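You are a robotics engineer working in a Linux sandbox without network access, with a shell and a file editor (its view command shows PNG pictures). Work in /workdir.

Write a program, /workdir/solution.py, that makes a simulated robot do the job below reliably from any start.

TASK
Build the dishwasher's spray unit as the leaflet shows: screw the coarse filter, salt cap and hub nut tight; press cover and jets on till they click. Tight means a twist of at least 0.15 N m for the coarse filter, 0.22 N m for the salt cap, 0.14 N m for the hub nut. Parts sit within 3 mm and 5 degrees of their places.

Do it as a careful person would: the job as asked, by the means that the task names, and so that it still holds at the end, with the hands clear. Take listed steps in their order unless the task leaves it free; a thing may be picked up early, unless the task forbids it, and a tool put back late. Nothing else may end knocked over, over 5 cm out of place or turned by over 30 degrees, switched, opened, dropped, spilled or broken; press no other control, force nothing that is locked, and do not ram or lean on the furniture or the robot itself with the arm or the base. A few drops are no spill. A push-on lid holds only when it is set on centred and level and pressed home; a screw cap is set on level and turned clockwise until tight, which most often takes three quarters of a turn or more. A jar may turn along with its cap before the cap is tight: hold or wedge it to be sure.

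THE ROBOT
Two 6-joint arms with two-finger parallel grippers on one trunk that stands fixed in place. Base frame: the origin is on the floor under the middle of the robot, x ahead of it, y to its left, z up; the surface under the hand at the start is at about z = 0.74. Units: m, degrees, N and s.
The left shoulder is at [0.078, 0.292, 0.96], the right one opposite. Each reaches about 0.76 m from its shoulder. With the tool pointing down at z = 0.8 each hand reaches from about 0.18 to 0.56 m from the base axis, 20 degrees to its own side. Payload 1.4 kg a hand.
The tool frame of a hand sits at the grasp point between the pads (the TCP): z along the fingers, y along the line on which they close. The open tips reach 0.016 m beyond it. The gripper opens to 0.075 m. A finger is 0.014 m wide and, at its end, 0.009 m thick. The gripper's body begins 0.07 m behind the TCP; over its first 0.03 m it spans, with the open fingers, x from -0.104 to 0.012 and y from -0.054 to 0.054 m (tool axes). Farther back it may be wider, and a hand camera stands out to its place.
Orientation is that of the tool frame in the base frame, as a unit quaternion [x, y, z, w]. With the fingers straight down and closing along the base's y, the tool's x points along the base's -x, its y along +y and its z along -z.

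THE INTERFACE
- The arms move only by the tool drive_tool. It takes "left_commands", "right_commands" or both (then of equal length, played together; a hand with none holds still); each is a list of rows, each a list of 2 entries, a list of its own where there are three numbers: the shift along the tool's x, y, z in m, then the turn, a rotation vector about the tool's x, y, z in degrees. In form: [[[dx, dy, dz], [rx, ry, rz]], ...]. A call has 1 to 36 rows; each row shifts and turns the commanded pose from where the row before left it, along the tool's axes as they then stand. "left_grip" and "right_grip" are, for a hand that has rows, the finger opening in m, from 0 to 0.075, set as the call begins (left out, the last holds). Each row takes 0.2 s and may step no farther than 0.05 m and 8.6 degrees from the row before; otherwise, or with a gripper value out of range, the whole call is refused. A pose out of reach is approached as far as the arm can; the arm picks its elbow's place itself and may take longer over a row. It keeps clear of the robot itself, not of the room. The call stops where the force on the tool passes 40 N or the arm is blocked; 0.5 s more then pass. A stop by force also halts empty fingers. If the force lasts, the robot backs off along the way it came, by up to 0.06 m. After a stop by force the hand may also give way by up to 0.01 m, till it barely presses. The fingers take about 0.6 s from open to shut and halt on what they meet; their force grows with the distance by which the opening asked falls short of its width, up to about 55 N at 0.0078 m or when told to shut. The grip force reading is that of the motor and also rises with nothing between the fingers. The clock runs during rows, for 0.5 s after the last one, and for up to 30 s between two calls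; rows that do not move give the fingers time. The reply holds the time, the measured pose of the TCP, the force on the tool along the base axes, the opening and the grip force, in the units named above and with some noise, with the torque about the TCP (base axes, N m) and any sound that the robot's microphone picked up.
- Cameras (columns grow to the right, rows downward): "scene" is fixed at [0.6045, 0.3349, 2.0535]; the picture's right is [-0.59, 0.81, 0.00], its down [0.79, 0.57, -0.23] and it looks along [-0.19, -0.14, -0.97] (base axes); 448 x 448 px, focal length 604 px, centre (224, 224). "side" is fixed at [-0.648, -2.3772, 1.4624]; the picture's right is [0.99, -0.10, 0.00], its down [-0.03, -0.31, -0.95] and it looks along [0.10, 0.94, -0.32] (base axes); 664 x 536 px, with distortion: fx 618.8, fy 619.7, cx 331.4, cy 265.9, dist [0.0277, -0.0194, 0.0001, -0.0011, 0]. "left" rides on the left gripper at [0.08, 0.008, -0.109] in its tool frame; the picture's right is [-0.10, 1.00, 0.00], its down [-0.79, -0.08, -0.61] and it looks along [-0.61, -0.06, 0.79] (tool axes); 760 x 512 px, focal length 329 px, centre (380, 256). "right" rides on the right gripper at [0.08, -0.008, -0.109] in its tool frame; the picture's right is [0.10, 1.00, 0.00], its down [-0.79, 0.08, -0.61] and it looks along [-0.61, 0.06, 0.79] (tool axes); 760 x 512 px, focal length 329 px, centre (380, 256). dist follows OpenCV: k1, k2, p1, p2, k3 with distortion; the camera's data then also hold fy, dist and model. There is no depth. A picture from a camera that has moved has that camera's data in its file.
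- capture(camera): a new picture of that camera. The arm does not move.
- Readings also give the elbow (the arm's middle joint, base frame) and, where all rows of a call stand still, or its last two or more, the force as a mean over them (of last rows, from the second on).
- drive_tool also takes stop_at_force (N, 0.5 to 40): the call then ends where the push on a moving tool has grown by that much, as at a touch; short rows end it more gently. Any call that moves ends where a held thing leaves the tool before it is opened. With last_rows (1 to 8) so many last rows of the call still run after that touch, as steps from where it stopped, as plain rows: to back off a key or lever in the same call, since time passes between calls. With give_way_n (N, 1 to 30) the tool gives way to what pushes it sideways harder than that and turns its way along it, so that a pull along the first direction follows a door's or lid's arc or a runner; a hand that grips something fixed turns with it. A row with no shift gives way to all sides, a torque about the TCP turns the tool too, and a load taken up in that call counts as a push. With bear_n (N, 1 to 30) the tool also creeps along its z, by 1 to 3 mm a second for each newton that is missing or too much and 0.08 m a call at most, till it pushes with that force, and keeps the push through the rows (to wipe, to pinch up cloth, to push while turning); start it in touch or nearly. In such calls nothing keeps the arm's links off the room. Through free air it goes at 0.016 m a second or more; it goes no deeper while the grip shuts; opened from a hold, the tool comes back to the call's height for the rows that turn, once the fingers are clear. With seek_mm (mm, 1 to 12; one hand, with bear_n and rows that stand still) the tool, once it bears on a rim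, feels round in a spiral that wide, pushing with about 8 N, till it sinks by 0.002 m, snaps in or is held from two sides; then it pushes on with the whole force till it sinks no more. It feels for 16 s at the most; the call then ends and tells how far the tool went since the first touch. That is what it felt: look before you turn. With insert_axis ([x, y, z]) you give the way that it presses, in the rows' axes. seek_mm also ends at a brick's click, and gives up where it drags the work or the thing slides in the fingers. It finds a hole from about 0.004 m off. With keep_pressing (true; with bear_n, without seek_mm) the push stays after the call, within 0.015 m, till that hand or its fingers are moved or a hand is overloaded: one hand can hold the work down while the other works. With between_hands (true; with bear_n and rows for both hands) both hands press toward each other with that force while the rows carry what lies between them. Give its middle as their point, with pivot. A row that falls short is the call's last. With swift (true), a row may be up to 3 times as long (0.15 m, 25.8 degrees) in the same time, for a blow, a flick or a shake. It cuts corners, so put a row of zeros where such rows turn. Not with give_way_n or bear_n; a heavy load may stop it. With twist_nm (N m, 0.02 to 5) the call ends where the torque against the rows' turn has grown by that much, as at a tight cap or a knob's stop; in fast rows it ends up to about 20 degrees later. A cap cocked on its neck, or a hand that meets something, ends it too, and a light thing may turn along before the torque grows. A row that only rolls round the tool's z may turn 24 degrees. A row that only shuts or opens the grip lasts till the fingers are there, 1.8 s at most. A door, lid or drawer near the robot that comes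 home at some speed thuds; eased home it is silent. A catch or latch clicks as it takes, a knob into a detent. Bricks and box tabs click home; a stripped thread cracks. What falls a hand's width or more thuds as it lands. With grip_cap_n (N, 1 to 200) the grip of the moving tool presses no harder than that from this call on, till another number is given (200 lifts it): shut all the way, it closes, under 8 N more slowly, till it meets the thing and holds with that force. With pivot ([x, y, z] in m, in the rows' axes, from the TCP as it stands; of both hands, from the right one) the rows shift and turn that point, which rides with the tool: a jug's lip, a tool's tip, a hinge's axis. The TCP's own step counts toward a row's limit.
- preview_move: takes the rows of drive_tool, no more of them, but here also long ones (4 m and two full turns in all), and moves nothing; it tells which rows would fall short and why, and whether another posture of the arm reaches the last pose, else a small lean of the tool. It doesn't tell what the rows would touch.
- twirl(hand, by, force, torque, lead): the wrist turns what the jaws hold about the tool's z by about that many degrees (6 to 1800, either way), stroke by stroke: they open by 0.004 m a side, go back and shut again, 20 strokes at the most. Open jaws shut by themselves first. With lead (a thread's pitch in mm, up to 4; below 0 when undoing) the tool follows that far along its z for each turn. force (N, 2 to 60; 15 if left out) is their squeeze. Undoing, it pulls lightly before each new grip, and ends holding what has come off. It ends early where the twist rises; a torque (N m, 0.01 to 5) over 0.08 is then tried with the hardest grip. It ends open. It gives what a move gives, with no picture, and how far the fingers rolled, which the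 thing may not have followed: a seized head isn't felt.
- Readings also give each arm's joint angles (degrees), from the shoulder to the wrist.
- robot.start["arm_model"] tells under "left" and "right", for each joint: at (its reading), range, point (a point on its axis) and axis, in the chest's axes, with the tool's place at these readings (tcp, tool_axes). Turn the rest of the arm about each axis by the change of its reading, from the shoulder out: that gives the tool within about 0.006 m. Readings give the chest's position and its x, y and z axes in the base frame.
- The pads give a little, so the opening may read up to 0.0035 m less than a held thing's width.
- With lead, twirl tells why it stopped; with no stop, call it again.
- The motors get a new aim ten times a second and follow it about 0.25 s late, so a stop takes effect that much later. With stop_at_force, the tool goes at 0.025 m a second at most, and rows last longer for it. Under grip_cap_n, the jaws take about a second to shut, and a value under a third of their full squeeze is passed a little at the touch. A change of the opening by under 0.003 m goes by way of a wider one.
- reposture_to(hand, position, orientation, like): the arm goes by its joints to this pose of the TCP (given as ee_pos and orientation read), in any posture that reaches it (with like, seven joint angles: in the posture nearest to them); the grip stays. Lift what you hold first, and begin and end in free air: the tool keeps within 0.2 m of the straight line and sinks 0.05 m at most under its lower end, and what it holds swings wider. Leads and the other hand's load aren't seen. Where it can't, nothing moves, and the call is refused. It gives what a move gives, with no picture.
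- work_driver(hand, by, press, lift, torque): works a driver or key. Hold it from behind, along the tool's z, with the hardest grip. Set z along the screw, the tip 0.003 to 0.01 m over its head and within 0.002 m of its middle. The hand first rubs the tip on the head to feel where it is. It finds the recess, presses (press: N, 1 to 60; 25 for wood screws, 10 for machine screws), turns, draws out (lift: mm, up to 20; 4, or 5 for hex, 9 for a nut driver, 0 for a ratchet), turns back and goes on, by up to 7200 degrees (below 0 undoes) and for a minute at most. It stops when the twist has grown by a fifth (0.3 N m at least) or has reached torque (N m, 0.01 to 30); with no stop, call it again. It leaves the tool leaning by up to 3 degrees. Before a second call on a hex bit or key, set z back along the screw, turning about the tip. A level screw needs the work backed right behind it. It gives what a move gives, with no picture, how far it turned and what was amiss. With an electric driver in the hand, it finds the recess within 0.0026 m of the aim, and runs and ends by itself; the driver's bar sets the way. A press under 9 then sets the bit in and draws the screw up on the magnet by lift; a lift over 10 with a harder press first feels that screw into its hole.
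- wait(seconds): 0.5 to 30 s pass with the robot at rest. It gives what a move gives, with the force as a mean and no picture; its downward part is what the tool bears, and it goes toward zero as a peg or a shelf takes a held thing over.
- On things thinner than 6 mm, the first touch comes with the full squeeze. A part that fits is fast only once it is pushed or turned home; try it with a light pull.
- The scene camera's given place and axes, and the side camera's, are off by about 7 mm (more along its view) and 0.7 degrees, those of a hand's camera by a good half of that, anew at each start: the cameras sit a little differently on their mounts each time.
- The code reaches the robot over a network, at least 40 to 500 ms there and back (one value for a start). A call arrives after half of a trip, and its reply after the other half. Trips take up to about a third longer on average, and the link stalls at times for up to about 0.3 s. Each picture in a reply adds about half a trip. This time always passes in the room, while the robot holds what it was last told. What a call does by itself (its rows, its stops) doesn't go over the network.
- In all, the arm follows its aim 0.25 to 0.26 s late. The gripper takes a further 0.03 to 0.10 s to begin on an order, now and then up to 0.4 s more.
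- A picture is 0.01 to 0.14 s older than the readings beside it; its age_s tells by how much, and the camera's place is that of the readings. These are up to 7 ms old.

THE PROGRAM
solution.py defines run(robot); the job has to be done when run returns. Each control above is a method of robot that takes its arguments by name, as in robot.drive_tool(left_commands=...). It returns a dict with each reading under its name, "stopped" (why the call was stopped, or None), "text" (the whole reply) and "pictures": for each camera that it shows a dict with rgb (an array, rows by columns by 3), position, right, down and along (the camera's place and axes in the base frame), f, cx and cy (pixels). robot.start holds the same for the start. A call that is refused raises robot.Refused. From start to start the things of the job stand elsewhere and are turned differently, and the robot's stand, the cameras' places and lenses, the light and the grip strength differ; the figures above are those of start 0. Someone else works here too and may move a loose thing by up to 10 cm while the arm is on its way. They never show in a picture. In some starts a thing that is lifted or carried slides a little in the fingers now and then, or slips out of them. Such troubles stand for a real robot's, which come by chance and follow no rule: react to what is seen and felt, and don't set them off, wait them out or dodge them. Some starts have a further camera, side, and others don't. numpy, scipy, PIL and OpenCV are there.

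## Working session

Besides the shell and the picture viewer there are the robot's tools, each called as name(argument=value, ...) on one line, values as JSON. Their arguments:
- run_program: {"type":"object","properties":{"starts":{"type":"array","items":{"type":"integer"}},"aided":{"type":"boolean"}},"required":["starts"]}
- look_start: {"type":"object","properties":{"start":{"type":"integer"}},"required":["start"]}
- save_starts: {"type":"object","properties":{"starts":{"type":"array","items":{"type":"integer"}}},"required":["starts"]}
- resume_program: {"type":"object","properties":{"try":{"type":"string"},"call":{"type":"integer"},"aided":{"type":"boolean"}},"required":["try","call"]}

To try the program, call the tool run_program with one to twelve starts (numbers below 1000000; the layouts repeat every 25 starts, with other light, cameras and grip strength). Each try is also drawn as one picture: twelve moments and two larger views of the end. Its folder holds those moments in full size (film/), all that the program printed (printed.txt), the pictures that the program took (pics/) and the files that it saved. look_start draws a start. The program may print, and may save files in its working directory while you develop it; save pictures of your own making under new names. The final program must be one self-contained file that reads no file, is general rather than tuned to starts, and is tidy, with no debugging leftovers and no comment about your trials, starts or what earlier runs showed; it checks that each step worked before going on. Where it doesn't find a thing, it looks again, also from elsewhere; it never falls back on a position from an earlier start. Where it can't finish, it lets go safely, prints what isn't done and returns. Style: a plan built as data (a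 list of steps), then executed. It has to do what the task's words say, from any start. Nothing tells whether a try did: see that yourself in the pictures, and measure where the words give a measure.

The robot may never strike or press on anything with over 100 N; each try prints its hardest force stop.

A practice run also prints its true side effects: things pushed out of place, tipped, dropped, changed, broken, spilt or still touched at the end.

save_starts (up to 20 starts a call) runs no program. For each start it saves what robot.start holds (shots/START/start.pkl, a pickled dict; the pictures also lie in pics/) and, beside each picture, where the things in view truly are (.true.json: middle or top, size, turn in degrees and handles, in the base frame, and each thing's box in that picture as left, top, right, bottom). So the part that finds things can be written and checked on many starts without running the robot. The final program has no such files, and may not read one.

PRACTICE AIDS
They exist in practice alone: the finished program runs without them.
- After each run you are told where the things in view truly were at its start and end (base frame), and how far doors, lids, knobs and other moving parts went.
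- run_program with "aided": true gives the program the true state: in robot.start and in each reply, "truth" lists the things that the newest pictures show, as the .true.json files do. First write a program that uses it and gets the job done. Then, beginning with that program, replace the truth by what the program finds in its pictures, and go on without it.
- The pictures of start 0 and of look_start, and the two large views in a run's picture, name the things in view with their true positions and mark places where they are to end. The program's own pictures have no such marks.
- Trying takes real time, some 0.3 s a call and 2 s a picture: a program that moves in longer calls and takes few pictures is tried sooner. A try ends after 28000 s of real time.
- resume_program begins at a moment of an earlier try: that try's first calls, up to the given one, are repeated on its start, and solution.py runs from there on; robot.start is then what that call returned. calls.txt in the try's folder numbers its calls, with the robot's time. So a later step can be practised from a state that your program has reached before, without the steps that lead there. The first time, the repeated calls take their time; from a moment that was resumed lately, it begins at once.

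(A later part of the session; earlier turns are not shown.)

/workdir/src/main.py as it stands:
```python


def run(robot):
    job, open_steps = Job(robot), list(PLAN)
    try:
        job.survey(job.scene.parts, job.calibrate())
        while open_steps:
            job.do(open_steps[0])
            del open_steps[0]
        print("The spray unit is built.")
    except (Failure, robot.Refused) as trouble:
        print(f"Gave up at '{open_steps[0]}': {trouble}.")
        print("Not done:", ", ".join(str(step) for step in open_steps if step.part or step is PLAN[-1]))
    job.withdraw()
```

```bash
cd /workdir; for s in 24 13; do grep "TRIAL [123]\|in hand" runs/034_start$s/notes.txt | awk '/in hand/{h=$0; sub(/.*in hand/,"",h); sub(/\] \[.*/,"]",h)} /TRIAL/{print $0, "|", h}' | cut -d' ' -f1,4,6- | sed 's/  */ /g; s/\[ /[/g; s/ \]/]/g; s/yaw //g' | cut -c1-260 | head -14; echo; done; ls runs/034_start24/*miss* | head -12 | xargs -n1 basename
```

```text
[364 1 -90 FIRST <0.90 0.2 peg[-0.4 0.3 0.7] jet[0.4 0.2 13.4]> [0.1 1.1 -6.4] | 0.96 27 / 1.00 27 [-0. 0. 0. -0. -0. 0.]
[387 2 -90 MISS <0.88 0.2 peg[-0.3 0.3 0.3] jet[-0. 0. 14.]> [-0.2 -0.8 -4.3] [-0.5 -0.8 -21.2] <0.44 -3.4 peg[-8. -0.1 -0.6] jet[-0.6 -0.7 -21.2]> P22 False [1. -1.2 -21.6] seek False [1.2 1.3 -24.6] | 0.96 27 / 0.96 27 [-0. 0. 0.1 -0. -0.1 0.]
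[414 3 -90 MISS <0.88 0.1 peg[0.3 0.2 0.3] jet[0.2 0.3 13.3]> <0.85 3.8 peg[8.9 0. -2.] jet[0.8 0.1 1.7]> [0.4 1.4 -4.7] <0.81 4.0 peg[8.8 1. -7.4] jet[-0.2 1.9 -4.6]> P22 False [-10.8 1.3 -10.8] seek False [-11.1 1.2 -13.4] | 1.00 28 / 1.00 28 [-0.2 0. 0.2 -0
[480 1 -132 MISS <0.90 0.1 peg[-0. 0.1 0.] jet[0.3 -0.1 13.6]> [-2.4 -0.1 -2.9] <0.89 0.1 peg[0.6 -0.2 -3.4] jet[-2.4 0. -2.6]> P22 False [-4.4 0.8 -0.4] seek False [-4.8 4.4 -5.6] | 0.90 26 / 0.93 27 [0.1 -0. -0.1 -0. 0.1 -0.]
[509 2 -132 MISS <0.92 0.0 peg[0.2 -0.2 0.4] jet[-0.2 -0.1 13.4]> [-2.3 -0.1 -0.6] [-3.3 0.9 -2.8] <0.88 -0.5 peg[-0.5 0.7 -4.1] jet[-3. 0.8 -2.6]> P22 False [-4.8 2.1 -3.4] seek False [-8.6 3.6 -5.2] | 0.90 26 / 0.93 27 [0.1 -0.1 -0.1 -0. 0.1 -0.]
[536 3 -132 MISS <0.92 0.1 peg[0. -0. 0.3] jet[-0.3 0.2 13.7]> <0.96 1.0 peg[1.7 -0.6 -4.8] jet[0.2 -0. 1.4]> [-1.4 -0. -5.3] <0.97 0.4 peg[1.2 -0.4 -5.9] jet[-1.4 -0.1 -5.2]> P22 False [-3.1 2.3 0.2] seek False [-2.8 2.5 -5.4] | 0.90 26 / 0.93 27 [0.1 -0. -0.
[598 1 -90 MISS <0.92 0.1 peg[0.4 -0.4 0.6] jet[-0.6 -0. 13.9]> [-0.7 -2. -36.1] <0.33 4.2 peg[10. -1.9 3.6] jet[-0.9 -1.8 -36.2]> P22 False [1.7 -1.2 -41.5] seek False [0.3 -2.2 -42.9] | 0.93 27 / 0.93 27 [-0. 0. -0. -0. 0.1 -0.]
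[629 2 -90 MISS <0.90 0.3 peg[-0.6 0.8 0.4] jet[0.1 0.2 13.7]> [0. 0.3 -1.2] [0.2 0.5 -0.9] <0.89 1.2 peg[2.2 0.4 -2.3] jet[-0.2 0.3 -1.]> P22 False [0.6 0.3 -1.2] seek False [-3.1 1.5 -5.6] | 0.93 27 / 0.93 27 [0. -0. -0. -0. 0.1 -0.]
[652 3 -90 MISS <0.86 0.3 peg[0.3 -0. 1.1] jet[-0.1 -0. 14.4]> <0.86 0.9 peg[2.5 0.1 -2.9] jet[-0.2 0.2 1.5]> [-0.7 -0.9 -4.8] <0.89 0.2 peg[1.9 -0.7 -5.8] jet[-0.8 -0.9 -5.3]> P22 False [-1.1 0.1 -1.7] seek False [-4.5 1.4 -5.5] | 0.93 27 / 0.93 27 [-0. 0. 0.
[716 1 -132 MISS <0.95 0.2 peg[-0. 0.6 -0.1] jet[0.2 0. 13.4]> [-0.4 -0.1 -2.8] <0.90 0.7 peg[1.2 -1. -4.1] jet[-0.8 -0.9 -2.5]> P22 False [-1.2 -0.4 -3.2] seek False [-1.8 3.3 -5.5] | 0.93 27 / 0.93 27 [0. -0. -0. -0. 0.1 -0.]
[743 2 -132 MISS <0.93 0.2 peg[0. 0.5 -0.1] jet[0. -0.3 13.8]> [-1.7 1.4 1.2] [-3.5 2.2 -3.] <0.94 -0.9 peg[-1.6 2.1 -4.] jet[-3.7 2.3 -2.9]> P22 False [-4.7 3.5 -0.6] seek False [-6.1 6.7 -6.1] | 0.93 27 / 0.97 28 [0. -0. -0. 0. 0.1 -0.]
[770 3 -132 MISS <0.92 -0.1 peg[-0. -0.5 0.5] jet[-0. 0.3 14.1]> <0.84 0.0 peg[0.8 -0.5 -2.4] jet[-1.6 -0.4 2.5]> [-3.2 -0.3 -5.4] <0.85 -0.8 peg[-0.2 -0. -5.2] jet[-3.1 -0.3 -5.6]> P22 False [-4.4 1.6 -2.4] seek False [-5.5 0.6 -5.5] | 0.93 27 / 0.93 27 [0. -
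[837 1 -90 MISS <0.92 0.3 peg[-0.3 0.5 0.7] jet[0.2 0.1 13.8]> [-0.2 -0.4 -4.9] <0.89 8.2 peg[18.1 -1.5 -3.7] jet[-0.1 -0.9 -5.]> P22 False [1.1 -1. -5.] seek False [-0.3 0.8 -7.8] | 0.93 27 / 0.97 28 [0. 0. -0. 0. 0.1 -0.]
[861 2 -90 MISS <0.90 0.3 peg[-0.1 0.2 1.1] jet[-0.1 -0.2 13.7]> [-0.5 0.5 -0.4] [0.1 0.9 -3.1] <0.90 0.9 peg[2.1 0.7 -3.6] jet[-0.2 0.5 -3.2]> P22 False [0.4 1. -0.6] seek False [-4.4 2.3 -4.8] | 0.93 27 / 0.93 27 [-0. 0. -0. -0. 0.1 -0.]

[334 1 90 FIRST <0.89 -0.2 peg[-0.1 0.4 1.4] jet[-0.1 0.4 14.4]> [-0.3 1.2 -1.8] | 0.92 23 / 0.92 24 [-0.2 0. 0.3 -0. -0.2 0.]
[346 2 90 FIRST <0.88 -0.1 peg[-0.4 0.6 1.3] jet[0.3 -0. 13.3]> [-0.3 -0. -1.5] [1.9 -0.1 -6.1] | 0.92 23 / 0.92 23 [-0.2 0. 0.2 -0. -0.2 -0.]
[364 3 90 FIRST <0.89 -0.2 peg[0.1 0.8 1.2] jet[0.2 -0. 14.2]> <0.88 -0.3 peg[0.3 0.1 0.3] jet[-2.6 -2. 3.4]> [-1. -0.5 -6.] | 0.92 23 / 0.92 24 [-0.2 -0. 0.2 -0. -0.1 -0.]
[431 1 42 LATER <0.99 -0.0 peg[-0. 0. 0.1] jet[0.1 -0.7 13.8]> [-2.1 -1. -0.4] <1.00 -1.2 peg[1.8 -2.2 -5.7] jet[-1.8 -0.8 -1.1]> P22 True [-2.6 -0.4 -5.8] | 1.00 26 / 1.00 26 [0.3 0. -0.3 0. 0.2 -0.]
[452 2 42 LATER <0.97 0.0 peg[0.1 0.7 0.1] jet[-0. -0.1 13.3]> [-0.6 -0.6 -0.4] [-3.2 -1.1 -5.9] <1.00 -0.2 peg[-0.4 -0.6 -5.9] jet[-3.3 -0.9 -5.7]> P22 True [-4.1 -0.4 -1.6] | 0.92 22 / 0.96 23 [-0.4 0.1 -0.5 0. 0.3 -0.]
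[473 3 42 LATER <1.00 -0.2 peg[0.3 0. 0.5] jet[-0.1 0.2 13.7]> <1.00 2.4 peg[-3.8 4.4 -3.7] jet[-2.8 -0.2 3.2]> [-7.3 4. -4.5] <0.98 2.7 peg[-4.8 4.4 -5.1] jet[-7.5 4.2 -4.7]> P22 True [-8.3 6.2 -5.9] | 0.92 22 / 1.00 25 [0.3 0. -0.4 0. 0.3 -0.]
[552 1 90 MISS <0.88 -0.1 peg[0.1 0.6 0.9] jet[-0.5 -0.1 14.6]> [-2.1 -0.1 -3.8] <0.79 -0.4 peg[0.8 -0.1 -3.8] jet[-1.9 -0.2 -3.9]> P22 False [-2.3 -0.5 -0.3] seek False [-5.1 0. -7.3] | 1.00 25 / 1.00 25 [0.2 0.1 -0.2 0. 0.1 -0.]
[579 2 90 MISS <0.89 -0.3 peg[0.3 -0.3 0.6] jet[-0.1 0.5 13.]> [-1.3 -1.8 -1.] [-0.7 -1.8 -2.7] <0.76 -0.9 peg[1.7 -1.7 -4.2] jet[-0.4 -1.8 -3.9]> P22 False [0.8 -1.7 -4.2] seek False [-1.7 0.5 -7.2] | 1.00 23 / 1.00 23 [0.2 0.1 -0.2 0. 0.1 0.]
[610 3 90 LATER <0.89 -0.3 peg[0.2 -0.8 0.3] jet[0.6 0.2 14.3]> <0.87 -1.9 peg[4.1 -1. -0.9] jet[-1.4 -0.7 2.7]> [-1. -2. -7.2] <0.79 -0.2 peg[0.4 -1.8 -8.] jet[-1.2 -2. -7.4]> P22 False [-0.5 -1.7 -4.2] seek True [-1.3 -1.8 -2.4] | 1.00 23 / 1.00 23 [0.1 0. -
[678 1 42 MISS <1.00 -0.2 peg[-0.3 -0.4 0.7] jet[-0.4 -0.6 14.2]> [-3.2 -0.1 0.8] <0.95 -2.2 peg[2.8 -3.6 -4.1] jet[-3.9 -0.7 0.5]> P22 False [-11.2 1.4 -3.3] seek False [-11. 1.6 -6.6] | 0.83 19 / 0.83 19 [0.1 -0. -0.1 0. 0.1 -0.]
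[709 2 42 MISS <1.00 0.0 peg[0.5 1.7 0.6] jet[0.3 0.6 14.3]> [-2.5 -0.9 0.8] [-3. -0.9 -2.3] <1.00 -0.1 peg[-0.7 -0. -5.6] jet[-2.8 -0.4 -3.3]> P22 False [-2.1 -1.3 -0.4] seek False [-1.9 1.1 -5.9] | 0.54 13 / 0.54 13 [0. 0.1 -0. 0. 0. 0.]
[732 3 42 MISS <1.00 0.1 peg[0.1 1.2 0.4] jet[0.2 0.1 13.9]> <1.00 -0.5 peg[0.5 -0.2 -3.3] jet[-2.1 -0.4 3.2]> [-3.7 -0.6 -6.4] <0.98 0.4 peg[-1.4 -0.1 -8.7] jet[-3.5 -0.5 -6.4]> P22 False [-4.1 2.6 -3.4] seek False [-6.1 2.1 -6.5] | 0.64 16 / 0.61 14 [-0. 0. 
[798 1 90 MISS <0.90 -0.1 peg[0.2 -0.2 0.1] jet[-0.4 -0.4 14.3]> [-0.6 -1.7 -2.4] <0.81 -0.8 peg[2.2 -1.5 -3.7] jet[-0.4 -1.7 -2.4]> P22 False [-0.7 -1.2 -2.9] seek False [-1.5 -1.7 -7.] | 0.96 22 / 1.00 23 [-0. 0. -0. 0. 0. 0.]
[821 2 90 MISS <0.83 -0.4 peg[0.1 0.7 1.7] jet[-0. 0.3 13.7]> [0.1 -1. 1.] [-0.2 -0.2 -2.3] <0.76 -1.6 peg[3.5 -0.4 -3.1] jet[0.4 -0.5 -2.8]> P22 False [1.3 -0.1 0.6] seek False [-0.8 2.6 -5.9] | 1.00 23 / 1.00 24 [-0. -0.1 -0. 0. 0. 0.]

v0343_miss.jpg
v0384_miss.jpg
v0409_miss.jpg
v0453_miss.jpg
v0475_miss.jpg
v0506_miss.jpg
v0531_miss.jpg
v0572_miss.jpg
v0595_miss.jpg
v0625_miss.jpg
v0648_miss.jpg
v0692_miss.jpg
```

```bash
cd /workdir; ls; wc -l src/*; cat mk.sh; cat src/ORDER
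```

```text
__pycache__
an1.py
an10.py
an11.py
an12.py
an13.py
an14.py
an15.py
an16.py
an17.py
an18.py
an19.py
an2.py
an20.py
an21.py
an22.py
an23.py
an24.py
an25.py
an26.py
an27.py
an28.py
an29.py
an3.py
an30.py
an31.py
an32.py
an33.py
an34.py
an35.py
an36.py
an37.py
an38.py
an39.py
an4.py
an40.py
an41.py
an42.py
an43.py
an44.py
an5.py
an6.py
an7.py
an8.py
an9.py
ba0.py
ba1.py
base.py
cal0.py
dev.py
ed.py
exp1.py
exp10.py
exp11.py
exp12.py
exp13.py
exp14.py
exp2.py
exp3.py
exp4.py
exp5.py
exp6.py
exp7.py
exp8.py
exp9.py
f.sh
grip0.py
grip1.py
hgt.py
ins.py
kin.py
mk.sh
mont.py
mv.py
nt.sh
old
ov.py
pics
pos.py
refine.py
runs
shape_old.py
shots
solution.py
src
start0
stat1.py
stat2.py
stiff0.py
t_arm.py
t_tub.py
tmp
truth.py
wp.py
wpa.sh
     1 src/ORDER
   281 src/arm.py
    51 src/devhooks.py
    81 src/geom.py
   126 src/job.py
    14 src/main.py
    73 src/models.py
   353 src/mount.py
   154 src/parts.py
   139 src/planner.py
   104 src/shape.py
   292 src/skills.py
   255 src/vision.py
    77 src/world.py
  2001 total
#!/bin/bash
# mk.sh [tail.py] : development build
cd /workdir; (for m in $(cat src/ORDER) devhooks; do cat src/$m.py; done; cat src/main.py; echo; echo "_run = run
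def run(robot): _run(Counting(robot, robot.start))"; for f in "$@"; do cat $f; done) > solution.py; python3 -m py_compile solution.py
geom shape models parts vision arm world planner job skills mount
```

```bash
cd /workdir; cat src/geom.py src/shape.py src/parts.py
```

```text
import re
from dataclasses import dataclass, replace
from functools import cached_property, lru_cache
from itertools import product

import cv2
import numpy as np
from scipy.optimize import least_squares
from scipy.spatial.transform import Rotation

# ---------------------------------------------------------------- poses (4 x 4 matrices)

X, Y, Z = np.eye(3)


def unit(v):
    return v / (np.linalg.norm(v, axis=-1, keepdims=True) + 1e-12)


def dot(a, b):
    return np.sum(a * b, -1)


def rot(vector):
    """The rotation matrices of rotation vectors in radians."""
    return Rotation.from_rotvec(np.array(vector, float).reshape(-1, 3)).as_matrix().reshape(np.shape(vector) + (3,))


def turn(axis, degrees):
    return rot(axis * np.radians(degrees)[..., None])


def rotvec(matrix):
    return Rotation.from_matrix(matrix).as_rotvec()


def turned(rotation, vector):
    return (rotation @ np.asarray(vector, float)[..., None])[..., 0]


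def angle_about(axis, a, b):
    """The degrees by which a has to turn about the axis to point like b."""
    return np.degrees(np.arctan2(dot(axis, np.cross(a, b)), dot(a, b) - dot(a, axis) * dot(b, axis)))


def pose(position=(0, 0, 0), rotation=np.eye(3)):
    T = np.zeros(np.broadcast_shapes(np.shape(position)[:-1], rotation.shape[:-2]) + (4, 4))
    T[..., :3, :3], T[..., :3, 3], T[..., 3, 3] = rotation, position, 1
    return T


def inverse(T):
    back = np.swapaxes(T[..., :3, :3], -1, -2)
    return pose(-turned(back, T[..., :3, 3]), back)


def apply(T, points):
    """The points as a pose carries them; for many poses, all of the points for each."""
    return np.asarray(points) @ np.swapaxes(T[..., :3, :3], -1, -2) + (T[:3, 3] if T.ndim == 2 else T[:, None, :3, 3])


def nudged(T, step):
    """T shifted by step[:3] and turned about its own origin by step[3:], along the outer axes."""
    return pose(T[..., :3, 3] + step[..., :3], rot(step[..., 3:]) @ T[..., :3, :3])


def difference(A, B):
    """The step that nudges B into A."""
    return np.concatenate([A[..., :3, 3] - B[..., :3, 3], rotvec(A[..., :3, :3] @ np.swapaxes(B[..., :3, :3], -1, -2))], -1)


def shifted(T, shift):
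    return pose(T[..., :3, 3] + shift, T[..., :3, :3])


def heading(T):
    return np.degrees(np.arctan2(T[1, 0], T[0, 0]))


def wrap(degrees, period=360.0):
    return (degrees + period / 2) % period - period / 2


# ---------------------------------------------------------------- shapes of things

# A cue weighs lightness, red against green and yellow against blue so that a thing stands out from its ground.
ANY, LIGHT, DARK, GREY = (0, 0, 0), (1, 0, 0), (-1, 0, 0), (0, -0.5, -2)


class Shape:
    """A thing as a camera sees it: points along its edges, and solids that hide what lies behind.

    An edge point has a tangent, the normals of its two faces, the radius of its rounding and a cue. It
    counts where it is part of the outline or, if it is a crease, wherever one of its faces is seen.
    """

    def __init__(self, boxes=(), tubes=()):
        self.edges = np.zeros((0, 17))
        self.boxes, self.tubes = [np.array(box) for box in boxes], list(tubes)

    @cached_property
    def bounds(self):
        corners = np.vstack(self.boxes + [[(x - r, y - r, low), (x + r, y + r, high)] for x, y, _, r, low, high in self.tubes] + [self.edges[:, :3]])
        return np.array([corners.min(0), corners.max(0)])

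    def edge(self, points, tangent, one, other, bevel=0.0, cue=ANY, crease=False):
        rows = np.zeros((len(points), 17))
        rows[:, 0:3] = points - bevel * (np.asarray(one) + other)
        rows[:, 3:6], rows[:, 6:9], rows[:, 9:12], rows[:, 12:] = tangent, one, other, (bevel, crease, *cue)
        self.edges = np.vstack([self.edges, rows])

    def circle(self, centre, radius, face=1, hole=False, count=48, **look):
        """The upper (face 1) or lower (face -1) rim of an upright cylinder or hole."""
        angles = (np.arange(count) + 0.5) * 2 * np.pi / count
        out = np.c_[np.cos(angles), np.sin(angles), np.zeros(count)]
        self.edge(centre + radius * out, np.cross(Z, out), face * Z, -out if hole else out, **look)

    def line(self, start, end, one, other, count=20, **look):
        start, end = np.array(start), np.array(end)
        self.edge(start + np.linspace(0.06, 0.94, count)[:, None] * (end - start), unit(end - start), one, other, **look)

    def cylinder(self, radius, low, high, xy=(0, 0), bore=0.0, bevel=0.0005, cue=ANY, count=48, foot=True):
        self.circle((*xy, high), radius, count=count, bevel=bevel, cue=cue)
        if foot:
            self.circle((*xy, low), radius, face=-1, count=count, bevel=bevel, cue=cue)
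        heights = np.linspace(low, high, 3 + min(10, int(count * (high - low) / (6 * radius))))[1:-1]
        for side in (1, -1):
            self.edge([(*xy, z) for z in heights], side * Z, np.zeros(3), np.zeros(3), bevel=radius, cue=cue)
        self.tubes.append((*xy, bore, radius, low, high))
        return self

    def block(self, low, high, count=10, **look):
        corners = np.array([low, high])
        for a, b, c in ((0, 1, 2), (1, 2, 0), (2, 0, 1)):
            for i, j in ((0, 0), (0, 1), (1, 0), (1, 1)):
                ends = corners.copy()
                ends[:, b], ends[:, c] = corners[i, b], corners[j, c]
                self.line(*ends, (2 * i - 1) * np.eye(3)[b], (2 * j - 1) * np.eye(3)[c],
                          count=int(count * np.ptp(ends[:, a]) / np.ptp(corners, axis=0).max() + 0.5), **look)
        self.boxes.append(corners)

    def outline(self, eye):
        """The edge points as they lie for an eye there, the way out of the thing at each, and which of them show."""
        core, tangent, one, other = np.hsplit(self.edges[:, :12], 4)
        bevel = self.edges[:, 12:13]
        ray = core - eye
        across = ray - np.sum(ray * tangent, 1, keepdims=True) * tangent
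        out = unit(np.cross(tangent, ray))
        flank = ~one.any(1)
        fronts = (np.sum(one * ray, 1) < 0).astype(int) + (np.sum(other * ray, 1) < 0)
        creased = (fronts == 2) & (self.edges[:, 13] > 0)
        out *= np.where(flank | (np.sum(out * np.where(creased[:, None], other, one + other), 1) > 0), 1, -1)[:, None]
        sine = np.clip(bevel / (np.linalg.norm(across, axis=1, keepdims=True) + 1e-9), 0, 0.99)
        lean = np.where(creased[:, None], unit(one + other), out * np.sqrt(1 - sine ** 2) - unit(across) * sine)
        return core + bevel * lean, out, flank | (fronts == 1) | creased

    def hides(self, eye, points, margin=0.0):
        """Which of the points the thing's solids hide from the eye."""
        ray = points - eye
        ray = np.where(np.abs(ray) < 1e-9, 1e-9, ray)
        hidden = np.zeros(len(points), bool)
        for low, high in self.boxes:
            a, b = (low - margin - eye) / ray, (high + margin - eye) / ray
            hidden |= np.maximum(np.minimum(a, b).max(1), 0) < np.minimum(np.maximum(a, b).min(1), 1)
        for x, y, bore, radius, low, high in self.tubes:
            a, b = (low - margin - eye[2]) / ray[:, 2], (high + margin - eye[2]) / ray[:, 2]
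            enter, leave = np.maximum(np.minimum(a, b), 0), np.minimum(np.maximum(a, b), 1)
            offset, flat = eye[:2] - (x, y), ray[:, :2]
            nearest = np.clip(-(flat @ offset) / np.sum(flat * flat, 1), enter, leave)
            near, first, last = (np.linalg.norm(offset + t[:, None] * flat, axis=1) for t in (nearest, enter, leave))
            hidden |= (enter < leave) & (near < radius + margin) & (np.maximum(first, last) > bore - margin)
        return hidden

    def distance(self, points):
        """How far each point lies outside the thing's solids."""
        points, nearest = np.ascontiguousarray(points.T), np.inf
        for low, high in self.boxes:
            beyond = np.maximum(low[:, None] - points, points - high[:, None])
            nearest = np.minimum(nearest, np.sqrt(np.sum(np.maximum(beyond, 0) ** 2, 0)) + np.minimum(beyond.max(0), 0))
        for x, y, _, radius, low, high in self.tubes:
            side = np.sqrt((points[0] - x) ** 2 + (points[1] - y) ** 2) - radius
            end = np.maximum(low - points[2], points[2] - high)
            outside = np.sqrt(np.maximum(side, 0) ** 2 + np.maximum(end, 0) ** 2)
            nearest = np.minimum(nearest, outside + np.minimum(np.maximum(side, end), 0))
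        return nearest


# ---------------------------------------------------------------- the parts

RED, ORANGE, YELLOW, GREEN, BLUE = (0, 1, 0), (0, 0.5, 0.5), (0, 0, 0.9), (0, -1, 0), (0, -0.3, -0.8)
STEEL = (0.35, -0.4, -1.8)


def knob_shape(radius, height, bevel, cue):
    return Shape().cylinder(radius, 0, height, bevel=bevel, cue=cue)


def ring_shape(radius, bore, height, cue):
    shape = Shape().cylinder(radius, 0, height, bore=bore, cue=cue)
    shape.circle((0, 0, height), bore, hole=True, cue=cue)
    shape.circle((0, 0, 0), bore, hole=True, face=-1, cue=cue)
    return shape


CUP, CUP_BORE = "fine filter", 0.0247   # it is open at both ends


def fine_filter_shape():
    shape = Shape().cylinder(0.0282, 0.052, 0.0657, bore=CUP_BORE, bevel=0.0001, cue=BLUE, count=64)
    shape.circle((0, 0, 0.0657), CUP_BORE, hole=True, cue=BLUE)
    shape.circle((0, 0, 0), 0.0282, face=-1, cue=BLUE)
    shape.tubes.append((0, 0, 0.024, 0.0275, 0, 0.052))
    return shape


def coarse_filter_shape():
    shape = Shape().cylinder(0.0281, 0.040, 0.045, cue=STEEL, count=64).cylinder(0.0224, 0, 0.040, count=32)
    shape.circle((0, 0, 0.045), 0.0181, hole=True, crease=True, cue=LIGHT, count=32)
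    shape.block((-0.0246, -0.006, 0.045), (0.0246, 0.006, 0.0557), count=16, bevel=0.0012)
    return shape


PLATE_HOLES, PLATE_HANDLE = ((-0.0452, 0.0292), (0.0502, 0.0152)), np.array([(-0.0072, -0.0424, 0.003), (0.031, -0.0292, 0.0187)])


def plate_shape():
    shape = Shape()
    shape.block((-0.0932, -0.0682, 0), (0.0932, 0.0682, 0.003), count=40, cue=GREY)
    shape.boxes.clear()
    for x, radius in PLATE_HOLES:
        shape.circle((x, 0, 0.003), radius, hole=True, crease=True, cue=STEEL)
    shape.block(*PLATE_HANDLE, count=10, bevel=0.001)
    shape.boxes.append(np.array([(-0.093, -0.068, 0), (0.093, 0.068, 0.002)]))
    return shape


BLADE = ((0.022, 0.0503, 0.140), (0.0186, 0.0208, 0.0126))
BLADE_TOP, HUB_TOP, PEG_TOP = 0.013, 0.016, 0.018


def spray_arm_shape():
    shape = Shape().cylinder(0.023, 0, HUB_TOP, bore=0.0094, bevel=0.002)
    shape.circle((0, 0, HUB_TOP), 0.0094, hole=True, crease=True, cue=LIGHT, count=32)
    for end in (1, -1):
        for peg in PEGS:
            shape.cylinder(0.00385, BLADE_TOP, PEG_TOP, (end * peg, 0), bevel=0.0003, cue=DARK, count=12)
        for side, (height, face) in product((1, -1), ((BLADE_TOP, Z), (0.003, -Z))):
            corners = np.c_[np.transpose(BLADE) * (end, side), [height] * 3]
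            for a, b, count in zip(corners, corners[1:], (5, 18)):
                shape.line(a, b, face, unit(np.cross(b - a, Z)) * -end * side, count, bevel=0.001)
        shape.line((end * 0.1492, -0.004, BLADE_TOP), (end * 0.1492, 0.004, BLADE_TOP), Z, end * X, 3, bevel=0.001)
    shape.boxes += [np.array([(-x, -y, 0.003), (x, y, BLADE_TOP - 0.001)]) for x, y in ((0.148, 0.011), (0.105, 0.015), (0.075, 0.018))]
    return shape


REST_TOP = 0.014


def rest_shape():
    shape = Shape()
    shape.block((-0.062, -0.032, 0), (0.062, 0.032, 0.004), count=24, cue=STEEL)
    shape.boxes.append(np.array([(-0.059, -0.009, 0), (0.059, 0.009, REST_TOP)]))
    return shape


@dataclass(frozen=True)
class Grip:
    """The fingers close on this width, over a point of the part and with their tips at a height above its foot."""
    width: float
    height: float
    yaws: tuple = ()      # of the tool against the part; none if any will do
    xy: tuple = (0, 0)
    mounts: bool = True   # False if it only serves to fetch the part
    risk: float = 0       # its cost against the plainest grip
    roll: float = 0       # by which the fingers' line slopes till the part has lined up with them

    @property
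    def opening(self):
        return self.width + max(0.007, 0.18 * self.width)


@dataclass(frozen=True)
class Kind:
    name: str
    shape: Shape
    paint: tuple      # red against green, yellow against blue, and the tolerance, as shares of the brightness
    face: float       # the height of what is seen from above
    grips: tuple      # the plainest first
    period: int = 0   # the turn after which the part looks the same; 0 if it is round

    @cached_property
    def radius(self):
        return np.hypot(*self.shape.outline(100 * Z)[0][:, :2].T).max()

    @cached_property
    def fetch_grips(self):
        """All grips; for a round part also those off its middle, those at its top, and those with one finger higher than the other."""
        plain, grips = self.grips[-1], list(self.grips)
        if plain.yaws:
            return grips
        heights = [plain.height] + [self.face - 0.007] * bool(self.face > plain.height + 0.011)
        for height, (aside, risk) in product(heights, ((0, 0), (0.003, 3), (-0.003, 5), (-0.005 - self.radius / 5, 14))):
            if aside or height > plain.height:
                grips.append(replace(plain, height=height, xy=(aside, 0), risk=plain.risk + risk + 5 * (height > plain.height)))
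        for roll in 7, -7, 15, -15, 23, -23:
            sine = abs(np.sin(np.radians(roll)))
            low, high = 0.001 + (plain.opening / 2 + 0.004) * sine, self.face - 0.0045 - plain.width / 2 * sine
            if low <= high:
                grips.append(replace(plain, height=float(np.clip(plain.height, low, high)), roll=roll, risk=3 + abs(roll) / 2))
        return grips

    @cached_property
    def spheres(self):
        """Rows of centre and radius that roughly fill the part."""
        step = min(0.008, self.radius / 2)
        across = np.arange(-int(self.radius / step), int(self.radius / step) + 1)[::1 if self.radius < 0.02 else 2] * step
        grid = np.stack(np.meshgrid(across, across, np.arange(step, 0.07, 2 * step)), -1).reshape(-1, 3)
        grid = grid[self.shape.distance(grid) < step * 0.9]
        return np.c_[grid, np.full(len(grid), step)]


WHITE_PAINT, STEEL_PAINT, ORANGE_PAINT, BLUE_PAINT = (-0.004, -0.009, 0.07), (-0.012, -0.026, 0.036), (0.22, 0.24, 0.1), (-0.10, -0.26, 0.1)
ACROSS, ALONG = (0, 180), (90, 270, 70, 110, 250, 290)
BLADE_GRIPS = tuple(grip for end in (1, -1) for grip in (
    Grip(0.0077, BLADE_TOP + 0.0005, ALONG, (end * PEGS[1], 0), False, 5), Grip(0.0275, 0.003, ACROSS, (end * 0.13, 0), False, 10)))
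KINDS = {kind.name: kind for kind in (
    Kind("mesh plate", plate_shape(), STEEL_PAINT, 0.003, (Grip(0.012, 0.005, ACROSS, (0.010, -0.036)), Grip(0.038, 0.005, (90, 270), (0.012, -0.036), risk=3)), 360),
    Kind("spray arm", spray_arm_shape(), STEEL_PAINT, BLADE_TOP, (Grip(0.046, 0.004, ACROSS), *BLADE_GRIPS), 180),
    Kind("washer rest", rest_shape(), (-0.038, -0.003, 0.036), 0.004, (), 180),
    Kind("fine filter", fine_filter_shape(), BLUE_PAINT, 0.066, (Grip(0.056, 0.057),)),
    Kind("coarse filter", coarse_filter_shape(), STEEL_PAINT, 0.046, (Grip(0.012, 0.0475, ACROSS), Grip(0.056, 0.034, mounts=False, risk=3)), 180),
    Kind("salt cap", knob_shape(0.026, 0.020, 0.0024, GREEN), (-0.26, 0.03, 0.1), 0.020, (Grip(0.052, 0.005),)),
    Kind("salt seal", ring_shape(0.026, 0.021, 0.005, ORANGE), ORANGE_PAINT, 0.005, (Grip(0.052, 0.0005),)),
    Kind("bearing washer", ring_shape(0.017, 0.010, 0.006, YELLOW), (0.065, 0.28, 0.09), 0.006, (Grip(0.034, 0.0005),)),
    Kind("hub nut", knob_shape(0.0165, 0.018, 0.0024, BLUE), BLUE_PAINT, 0.018, (Grip(0.033, 0.004),)),
    Kind("pump cover", knob_shape(0.016, 0.016, 0.0018, ANY), WHITE_PAINT, 0.016, (Grip(0.032, 0.004),)),
    Kind("drain valve", knob_shape(0.009, 0.022, 0.002, RED), (0.37, 0.21, 0.08), 0.022, (Grip(0.018, 0.014),)),
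    Kind("orange jet", knob_shape(0.008, 0.016, 0.0018, ORANGE), ORANGE_PAINT, 0.016, (Grip(0.016, 0.004),)),
    Kind("white jet", knob_shape(0.008, 0.013, 0.0015, ANY), WHITE_PAINT, 0.013, (Grip(0.016, 0.003),)))}
```

```bash
cd /workdir; cat src/arm.py
```

```text
# ---------------------------------------------------------------- arms

JOINTS = [0, 1, 3, 4, 5, 6]
DOWN = np.diag([-1.0, 1.0, -1.0])
OPEN = 0.075
PLAY = np.array([0.13, 0.25, 0.17, 0.22, 0.22, 0.2])   # degrees by which each joint trails its command
STIFFNESS = 620    # N for each metre by which the command lies below what the tool touches
LEAST_ELBOW = 28   # degrees; a straighter arm follows badly
STILL = [[0, 0, 0], [0, 0, 0]]


def exact(axes):
    """The rotation nearest to three rounded axes."""
    return Rotation.from_matrix(np.transpose(axes)).as_matrix()


def camera_of(shot):
    return pose(shot["position"], exact([shot["right"], shot["down"], shot["along"]]))


def eased(length, pace):
    """The shares of a way at each row, for a soft start and end."""
    return (1 - np.cos(np.linspace(0, np.pi, int(1.5 * length / pace) + 2)[1:, None])) / 2


class Chain:
    """An arm's kinematics as its motors know them: a swivel, three parallel joints and a wrist. Angles in degrees."""

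    def __init__(self, model, chest):
        self.home, self.limits, points, axes = (np.array(model[key], float)[JOINTS] for key in ("at", "range", "point", "axis"))
        self.limits[2, 0] = LEAST_ELBOW
        self.points, self.axes = apply(chest, points), unit(axes) @ chest[:3, :3].T
        self.tool = chest @ pose(model["tcp"], exact(model["tool_axes"]))
        self.wrist = self.points[5] + self.axes[5] * dot(self.points[4] - self.points[5], self.axes[5])

    def forward(self, joints):
        T = self.tool
        for i in reversed(range(6)):
            rotation = turn(self.axes[i], joints[..., i] - self.home[i])
            T = pose(self.points[i] - rotation @ self.points[i], rotation) @ T
        return T

    def solve(self, T):
        """The joints for poses; where one is too far, the elbow's angle lies below its limit."""
        (swivel, hinge, _, _, side, shaft), points = self.axes, self.points
        rotation = T[..., :3, :3] @ self.tool[:3, :3].T
        wrist = T[..., :3, 3] + turned(rotation, self.wrist - self.tool[:3, 3]) - points[0]
        swing = angle_about(swivel, self.wrist - points[0], wrist)
        rotation, wrist = turn(swivel, -swing) @ rotation, points[0] + turned(turn(swivel, -swing), wrist)
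        new_shaft = turned(rotation, shaft)
        new_side = unit(np.cross(hinge, new_shaft)) * np.sign(dot(side, np.cross(hinge, shaft)))
        pitch = angle_about(hinge, side, new_side)
        yaw = angle_about(new_side, turned(turn(hinge, pitch), shaft), new_shaft)
        roll = angle_about(new_shaft, new_side, turned(rotation, side))
        span = wrist + turned(turn(hinge, pitch), points[3] - self.wrist) - points[1]
        upper, fore, span = (v - dot(v, hinge)[..., None] * hinge for v in (points[2] - points[1], points[3] - points[2], span))
        cosine = (dot(span, span) - dot(upper, upper) - dot(fore, fore)) / (2 * np.sqrt(dot(upper, upper) * dot(fore, fore)))
        elbow = np.degrees(np.arccos(np.clip(cosine, -1, 1))) - angle_about(hinge, upper, fore)
        kept = np.maximum(elbow, LEAST_ELBOW - self.home[2])
        shoulder = angle_about(hinge, upper + turned(turn(hinge, kept), fore), span)
        return wrap(self.home + np.stack([swing, shoulder, elbow, pitch - shoulder - kept, yaw, roll], -1))

    def slack(self, joints):
        """How many degrees the joints stay within their limits."""
        return np.minimum(joints - self.limits[:, 0], self.limits[:, 1] - joints).min(-1)


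class Arm:
    """One arm. Its errors (joint offsets, sag, base, camera mount) turn readings into true poses and back."""

    DOUBT = np.r_[[0.4] * 3, [2.2] * 3, [0.0015] * 3, np.radians([0.15, 0.3, 0.2]), [0.004] * 3, np.radians([0.3] * 3)]
    EASY = np.array([0.0, 30, 90, 60, 90, 0])

    def __init__(self, robot, hand):
        self.robot, self.hand, self.side = robot, hand, 1 if hand == "left" else -1
        start = robot.start
        self.chain = Chain(start["arm_model"][hand], pose(start["chest position"], exact(start["chest axes"])))
        self.leaning, self.mount_offsets = np.zeros(6), []
        self.part, self.grip, self.hold, self.parked, self.sounds = None, None, None, False, []
        self.calibrate(np.zeros(len(self.DOUBT)), pose())
        self.read(start)
        self.given_mount = inverse(self.reading) @ camera_of(start["pictures"][hand])

    def read(self, reply):
        self.reply, self.width, self.force = reply, reply[self.hand + "_width"], reply[self.hand + "_wrist_force"]
        self.sounds += re.findall(r"snap|click|pop|crack|thud", str(reply.get("heard")))
        self.reading = pose(reply[self.hand + "_ee_pos"], Rotation.from_quat(reply[self.hand + "_orientation"]).as_matrix())
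        self.joints = self.chain.solve(self.reading)

    def rest(self):
        """Waits till the arm has stopped swinging."""
        for _ in range(8):
            before = self.reading
            self.read(self.robot.wait(seconds=0.5))
            if np.abs(difference(self.reading, before)[:3]).max() < 0.00025:
                break

    def capture(self):
        """Takes a picture at rest. The camera's place in it is the newest and finest reading of the arm."""
        self.rest()
        shot = self.robot.capture(camera=self.hand)["pictures"][self.hand]
        self.mount_offsets.append(difference(inverse(self.reading) @ camera_of(shot), self.given_mount))
        self.joints = self.chain.solve(camera_of(shot) @ inverse(nudged(self.given_mount, np.median(self.mount_offsets, 0))))
        return shot

    def bend(self, joints, errors):
        """By how much the joints truly differ from their readings: their offsets, and the sag under the arm's weight."""
        slopes = np.concatenate([np.cumsum(joints[..., 1:4], -1) - (0, 14, 0), 90 - joints[..., 4:5]], -1)
        return errors[:6] + np.sin(np.radians(slopes)) @ np.diag([0, 0.55, 0.25, 0.9, 0.4, 0])[1:5]

    def base(self, errors):
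        """Where the arm is truly mounted, given that its readings are nearly right in an easy posture."""
        lean = rot(errors[9:12] + (0, -0.0168, 0))
        read, bent = self.chain.forward(np.array([self.EASY, self.EASY + self.bend(self.EASY, errors)]))[:, :3, 3]
        return pose(read - lean @ bent + errors[6:9] + (-0.0006, 0, 0.0016), lean)

    def bent(self, joints, errors):
        return self.chain.forward(joints + self.bend(joints, errors))

    def true(self, joints):
        """Where the tool is at these readings, in the tub's frame."""
        return self.stand @ self.bent(joints, self.errors)

    def mount(self, errors=None):
        return nudged(self.given_mount, (self.errors if errors is None else errors)[12:])

    def calibrate(self, errors, tub):
        self.errors, self.stand = errors, inverse(tub) @ self.base(errors)

    def aim(self, T):
        """The joint readings at which the tool truly is at T."""
        joints = self.chain.solve(inverse(self.stand) @ T)
        return joints - self.bend(joints - self.errors[:6], self.errors)

    def reaches(self, T, spare=1.0):
        return self.chain.slack(self.aim(T)) > spare

    @property
    def tool(self):
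        return self.true(self.joints)

    @property
    def twist(self):
        """The torque against a clockwise turn, with the joints' friction in it."""
        return self.reply[self.hand + "_moment"][2]

    @property
    def gripping(self):
        return abs(self.width - self.grip.width + 0.0015) < 0.004

    @property
    def held(self):
        """Where the part in the hand is."""
        return self.tool @ inverse(self.hold)

    def call(self, rows, grip=None, **options):
        self.read(self.robot.drive_tool(**{self.hand + "_commands": rows}, **({} if grip is None else {self.hand + "_grip": float(grip)}), **options))
        return self.reply

    def follow(self, path, grip=None, play=PLAY, **options):
        """Leads the joints through a path, a row for each step, with the command ahead by the play of each joint."""
        last, commands = self.joints, [self.joints + play * self.leaning]
        for joints in path:
            moving = np.abs(joints - last) > 0.025
            self.leaning, last = np.where(moving, np.sign(joints - last), self.leaning), np.where(moving, joints, last)
            commands.append(last + play * self.leaning)
        poses = self.chain.forward(np.array(commands))
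        rows = []
        for A, B in zip(poses, poses[1:]):
            step = difference(B, A)
            count = int(max(np.linalg.norm(step[:3]) / 0.049, np.linalg.norm(step[3:]) / np.radians(8.4))) + 1
            for k in range(count):
                back = (rot(step[3:] * k / count) @ A[:3, :3]).T
                rows.append([(back @ step[:3] / count).tolist(), np.degrees(back @ step[3:] / count).tolist()])
        for k in range(0, len(rows), 36):
            if self.call(rows[k:k + 36], grip, **options)["stopped"]:
                break
        return self.reply["stopped"]

    def line(self, start, end, pace):
        """The joints along a straight way, drawn in where it is out of reach."""
        step = difference(end, start)
        return self.within_limits(self.aim(nudged(start, eased(max(np.linalg.norm(step[:3]), 0.3 * np.linalg.norm(step[3:])), pace) * step)))

    def sweep(self, start, end, pace):
        """The joints on their own straight way between two poses."""
        start, end = self.within_limits(self.aim(start)), self.within_limits(self.aim(end))
        step = difference(self.true(end), self.true(start))
        return start + eased(max(np.linalg.norm(step[:3]), np.abs(end - start).max() / 190), pace) * (end - start)

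    def within_limits(self, joints):
        return np.clip(joints, self.chain.limits[:, 0], self.chain.limits[:, 1] - 0.5)

    def go(self, goal, pace=0.01, grip=None, **options):
        return self.follow(self.line(self.tool, goal, pace), grip, **options)

    def push(self, depth, force):
        """Goes down by about that much, or till it pushes with that force. Returns whether it met it."""
        stopped = self.go(shifted(self.tool, -(depth + force / (0.8 * STIFFNESS)) * Z), 0.004, stop_at_force=force)
        self.relax()
        return bool(stopped)

    def relax(self):
        """Takes the weight off whatever the tool bears on."""
        for _ in range(4):
            if self.force[2] > 3:
                self.go(shifted(self.tool, 0.8 * self.force[2] / STIFFNESS * Z))

    def miss(self, goal):
        step = difference(goal, self.tool)
        return max(np.linalg.norm(step[:2]), 0.5 * abs(step[2]), 0.04 * np.linalg.norm(step[3:]))

    def settle(self, goal, tolerance=0.0004, tries=9):
        """Takes out what friction has left of a move, in ever smaller steps. Gives up where something is in the way."""
        for _ in range(tries):
            miss = self.miss(goal)
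            if miss < tolerance:
                break
            gain = 1 if miss > 0.002 else np.array([0.7, 0.7, 0.45, 0.3, 0.3, 0.3])
            stopped = self.follow(self.line(self.tool, nudged(self.tool, gain * difference(goal, self.tool)), 0.005), play=PLAY / 2)
            if stopped or self.miss(goal) > max(0.003, 0.8 * miss):
                break
        return self.miss(goal)

    def approach(self, goal, pace, force, tolerance, grip=None):
        """Goes to a pose among things. Returns whether it got there; friction alone may stop it once."""
        for more in 0, 3:
            if not self.go(goal, pace, grip, stop_at_force=force + more) or self.miss(goal) < 0.003:
                return self.settle(goal, tolerance, 9 if tolerance < 0.001 else 4) < 0.003
        return False


class Calibration:
    """Finds the errors of both arms and the tub's place from all sightings of the tub and of the fingers."""

    def __init__(self, arms):
        self.arms, self.place, self.sightings = arms, np.array([0.4, 0, 0]), {arm: ([], []) for arm in arms}
        for arm in arms:
            arm.calibrate(arm.errors, self.tub)

    @staticmethod
    def on_bench(place):
        return pose((*place[:2], BENCH), turn(Z, place[2]))

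    @property
    def tub(self):
        return self.on_bench(self.place)

    def seen(self, arm, is_tub):
        return len(self.sightings[arm][is_tub])

    def add(self, arm, camera, fit, is_tub):
        """A fit made with the camera supposed there: of the tub in the room, or of the fingers in the tool's frame."""
        noise = np.linalg.inv(spread(0.6, 0.12) if is_tub else spread(0.3, 0.25))
        values, vectors = np.linalg.eigh(noise - noise @ np.linalg.solve(fit.information + noise, noise))
        if is_tub and not any(self.seen(other, True) for other in self.arms):
            self.place = np.r_[(self.tub @ fit.pose)[:2, 3], heading(self.tub @ fit.pose)]
        self.sightings[arm][is_tub].append((arm.joints, inverse(camera) @ fit.pose, (vectors * np.sqrt(np.maximum(values, 0))).T))

    def misses(self, guess):
        misses = [(guess[:3] - self.place) * 1e-3]
        for arm, errors in zip(self.arms, np.split(guess[3:] * np.tile(Arm.DOUBT, 2), 2)):
            for is_tub, sightings in enumerate(self.sightings[arm]):
                if sightings:
                    joints, seen, weights = map(np.array, zip(*sightings))
                    seen = arm.mount(errors) @ seen
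                    if is_tub:
                        seen = inverse(self.on_bench(guess)) @ arm.base(errors) @ arm.bent(joints, errors) @ seen
                    miss = turned(weights, difference(seen, pose()))
                    size = dot(miss, miss)[:, None] + 1e-9
                    misses.append((miss * np.sqrt(30 * np.log1p(size / 30) / size)).ravel())
        return np.concatenate(misses + [guess[3:]])

    def solve(self):
        guess = np.concatenate([self.place] + [arm.errors / Arm.DOUBT for arm in self.arms])
        guess = least_squares(self.misses, guess, x_scale="jac", max_nfev=12, ftol=1e-4).x
        self.place = guess[:3]
        for arm, errors in zip(self.arms, np.split(guess[3:], 2)):
            arm.calibrate(errors * Arm.DOUBT, self.tub)
```

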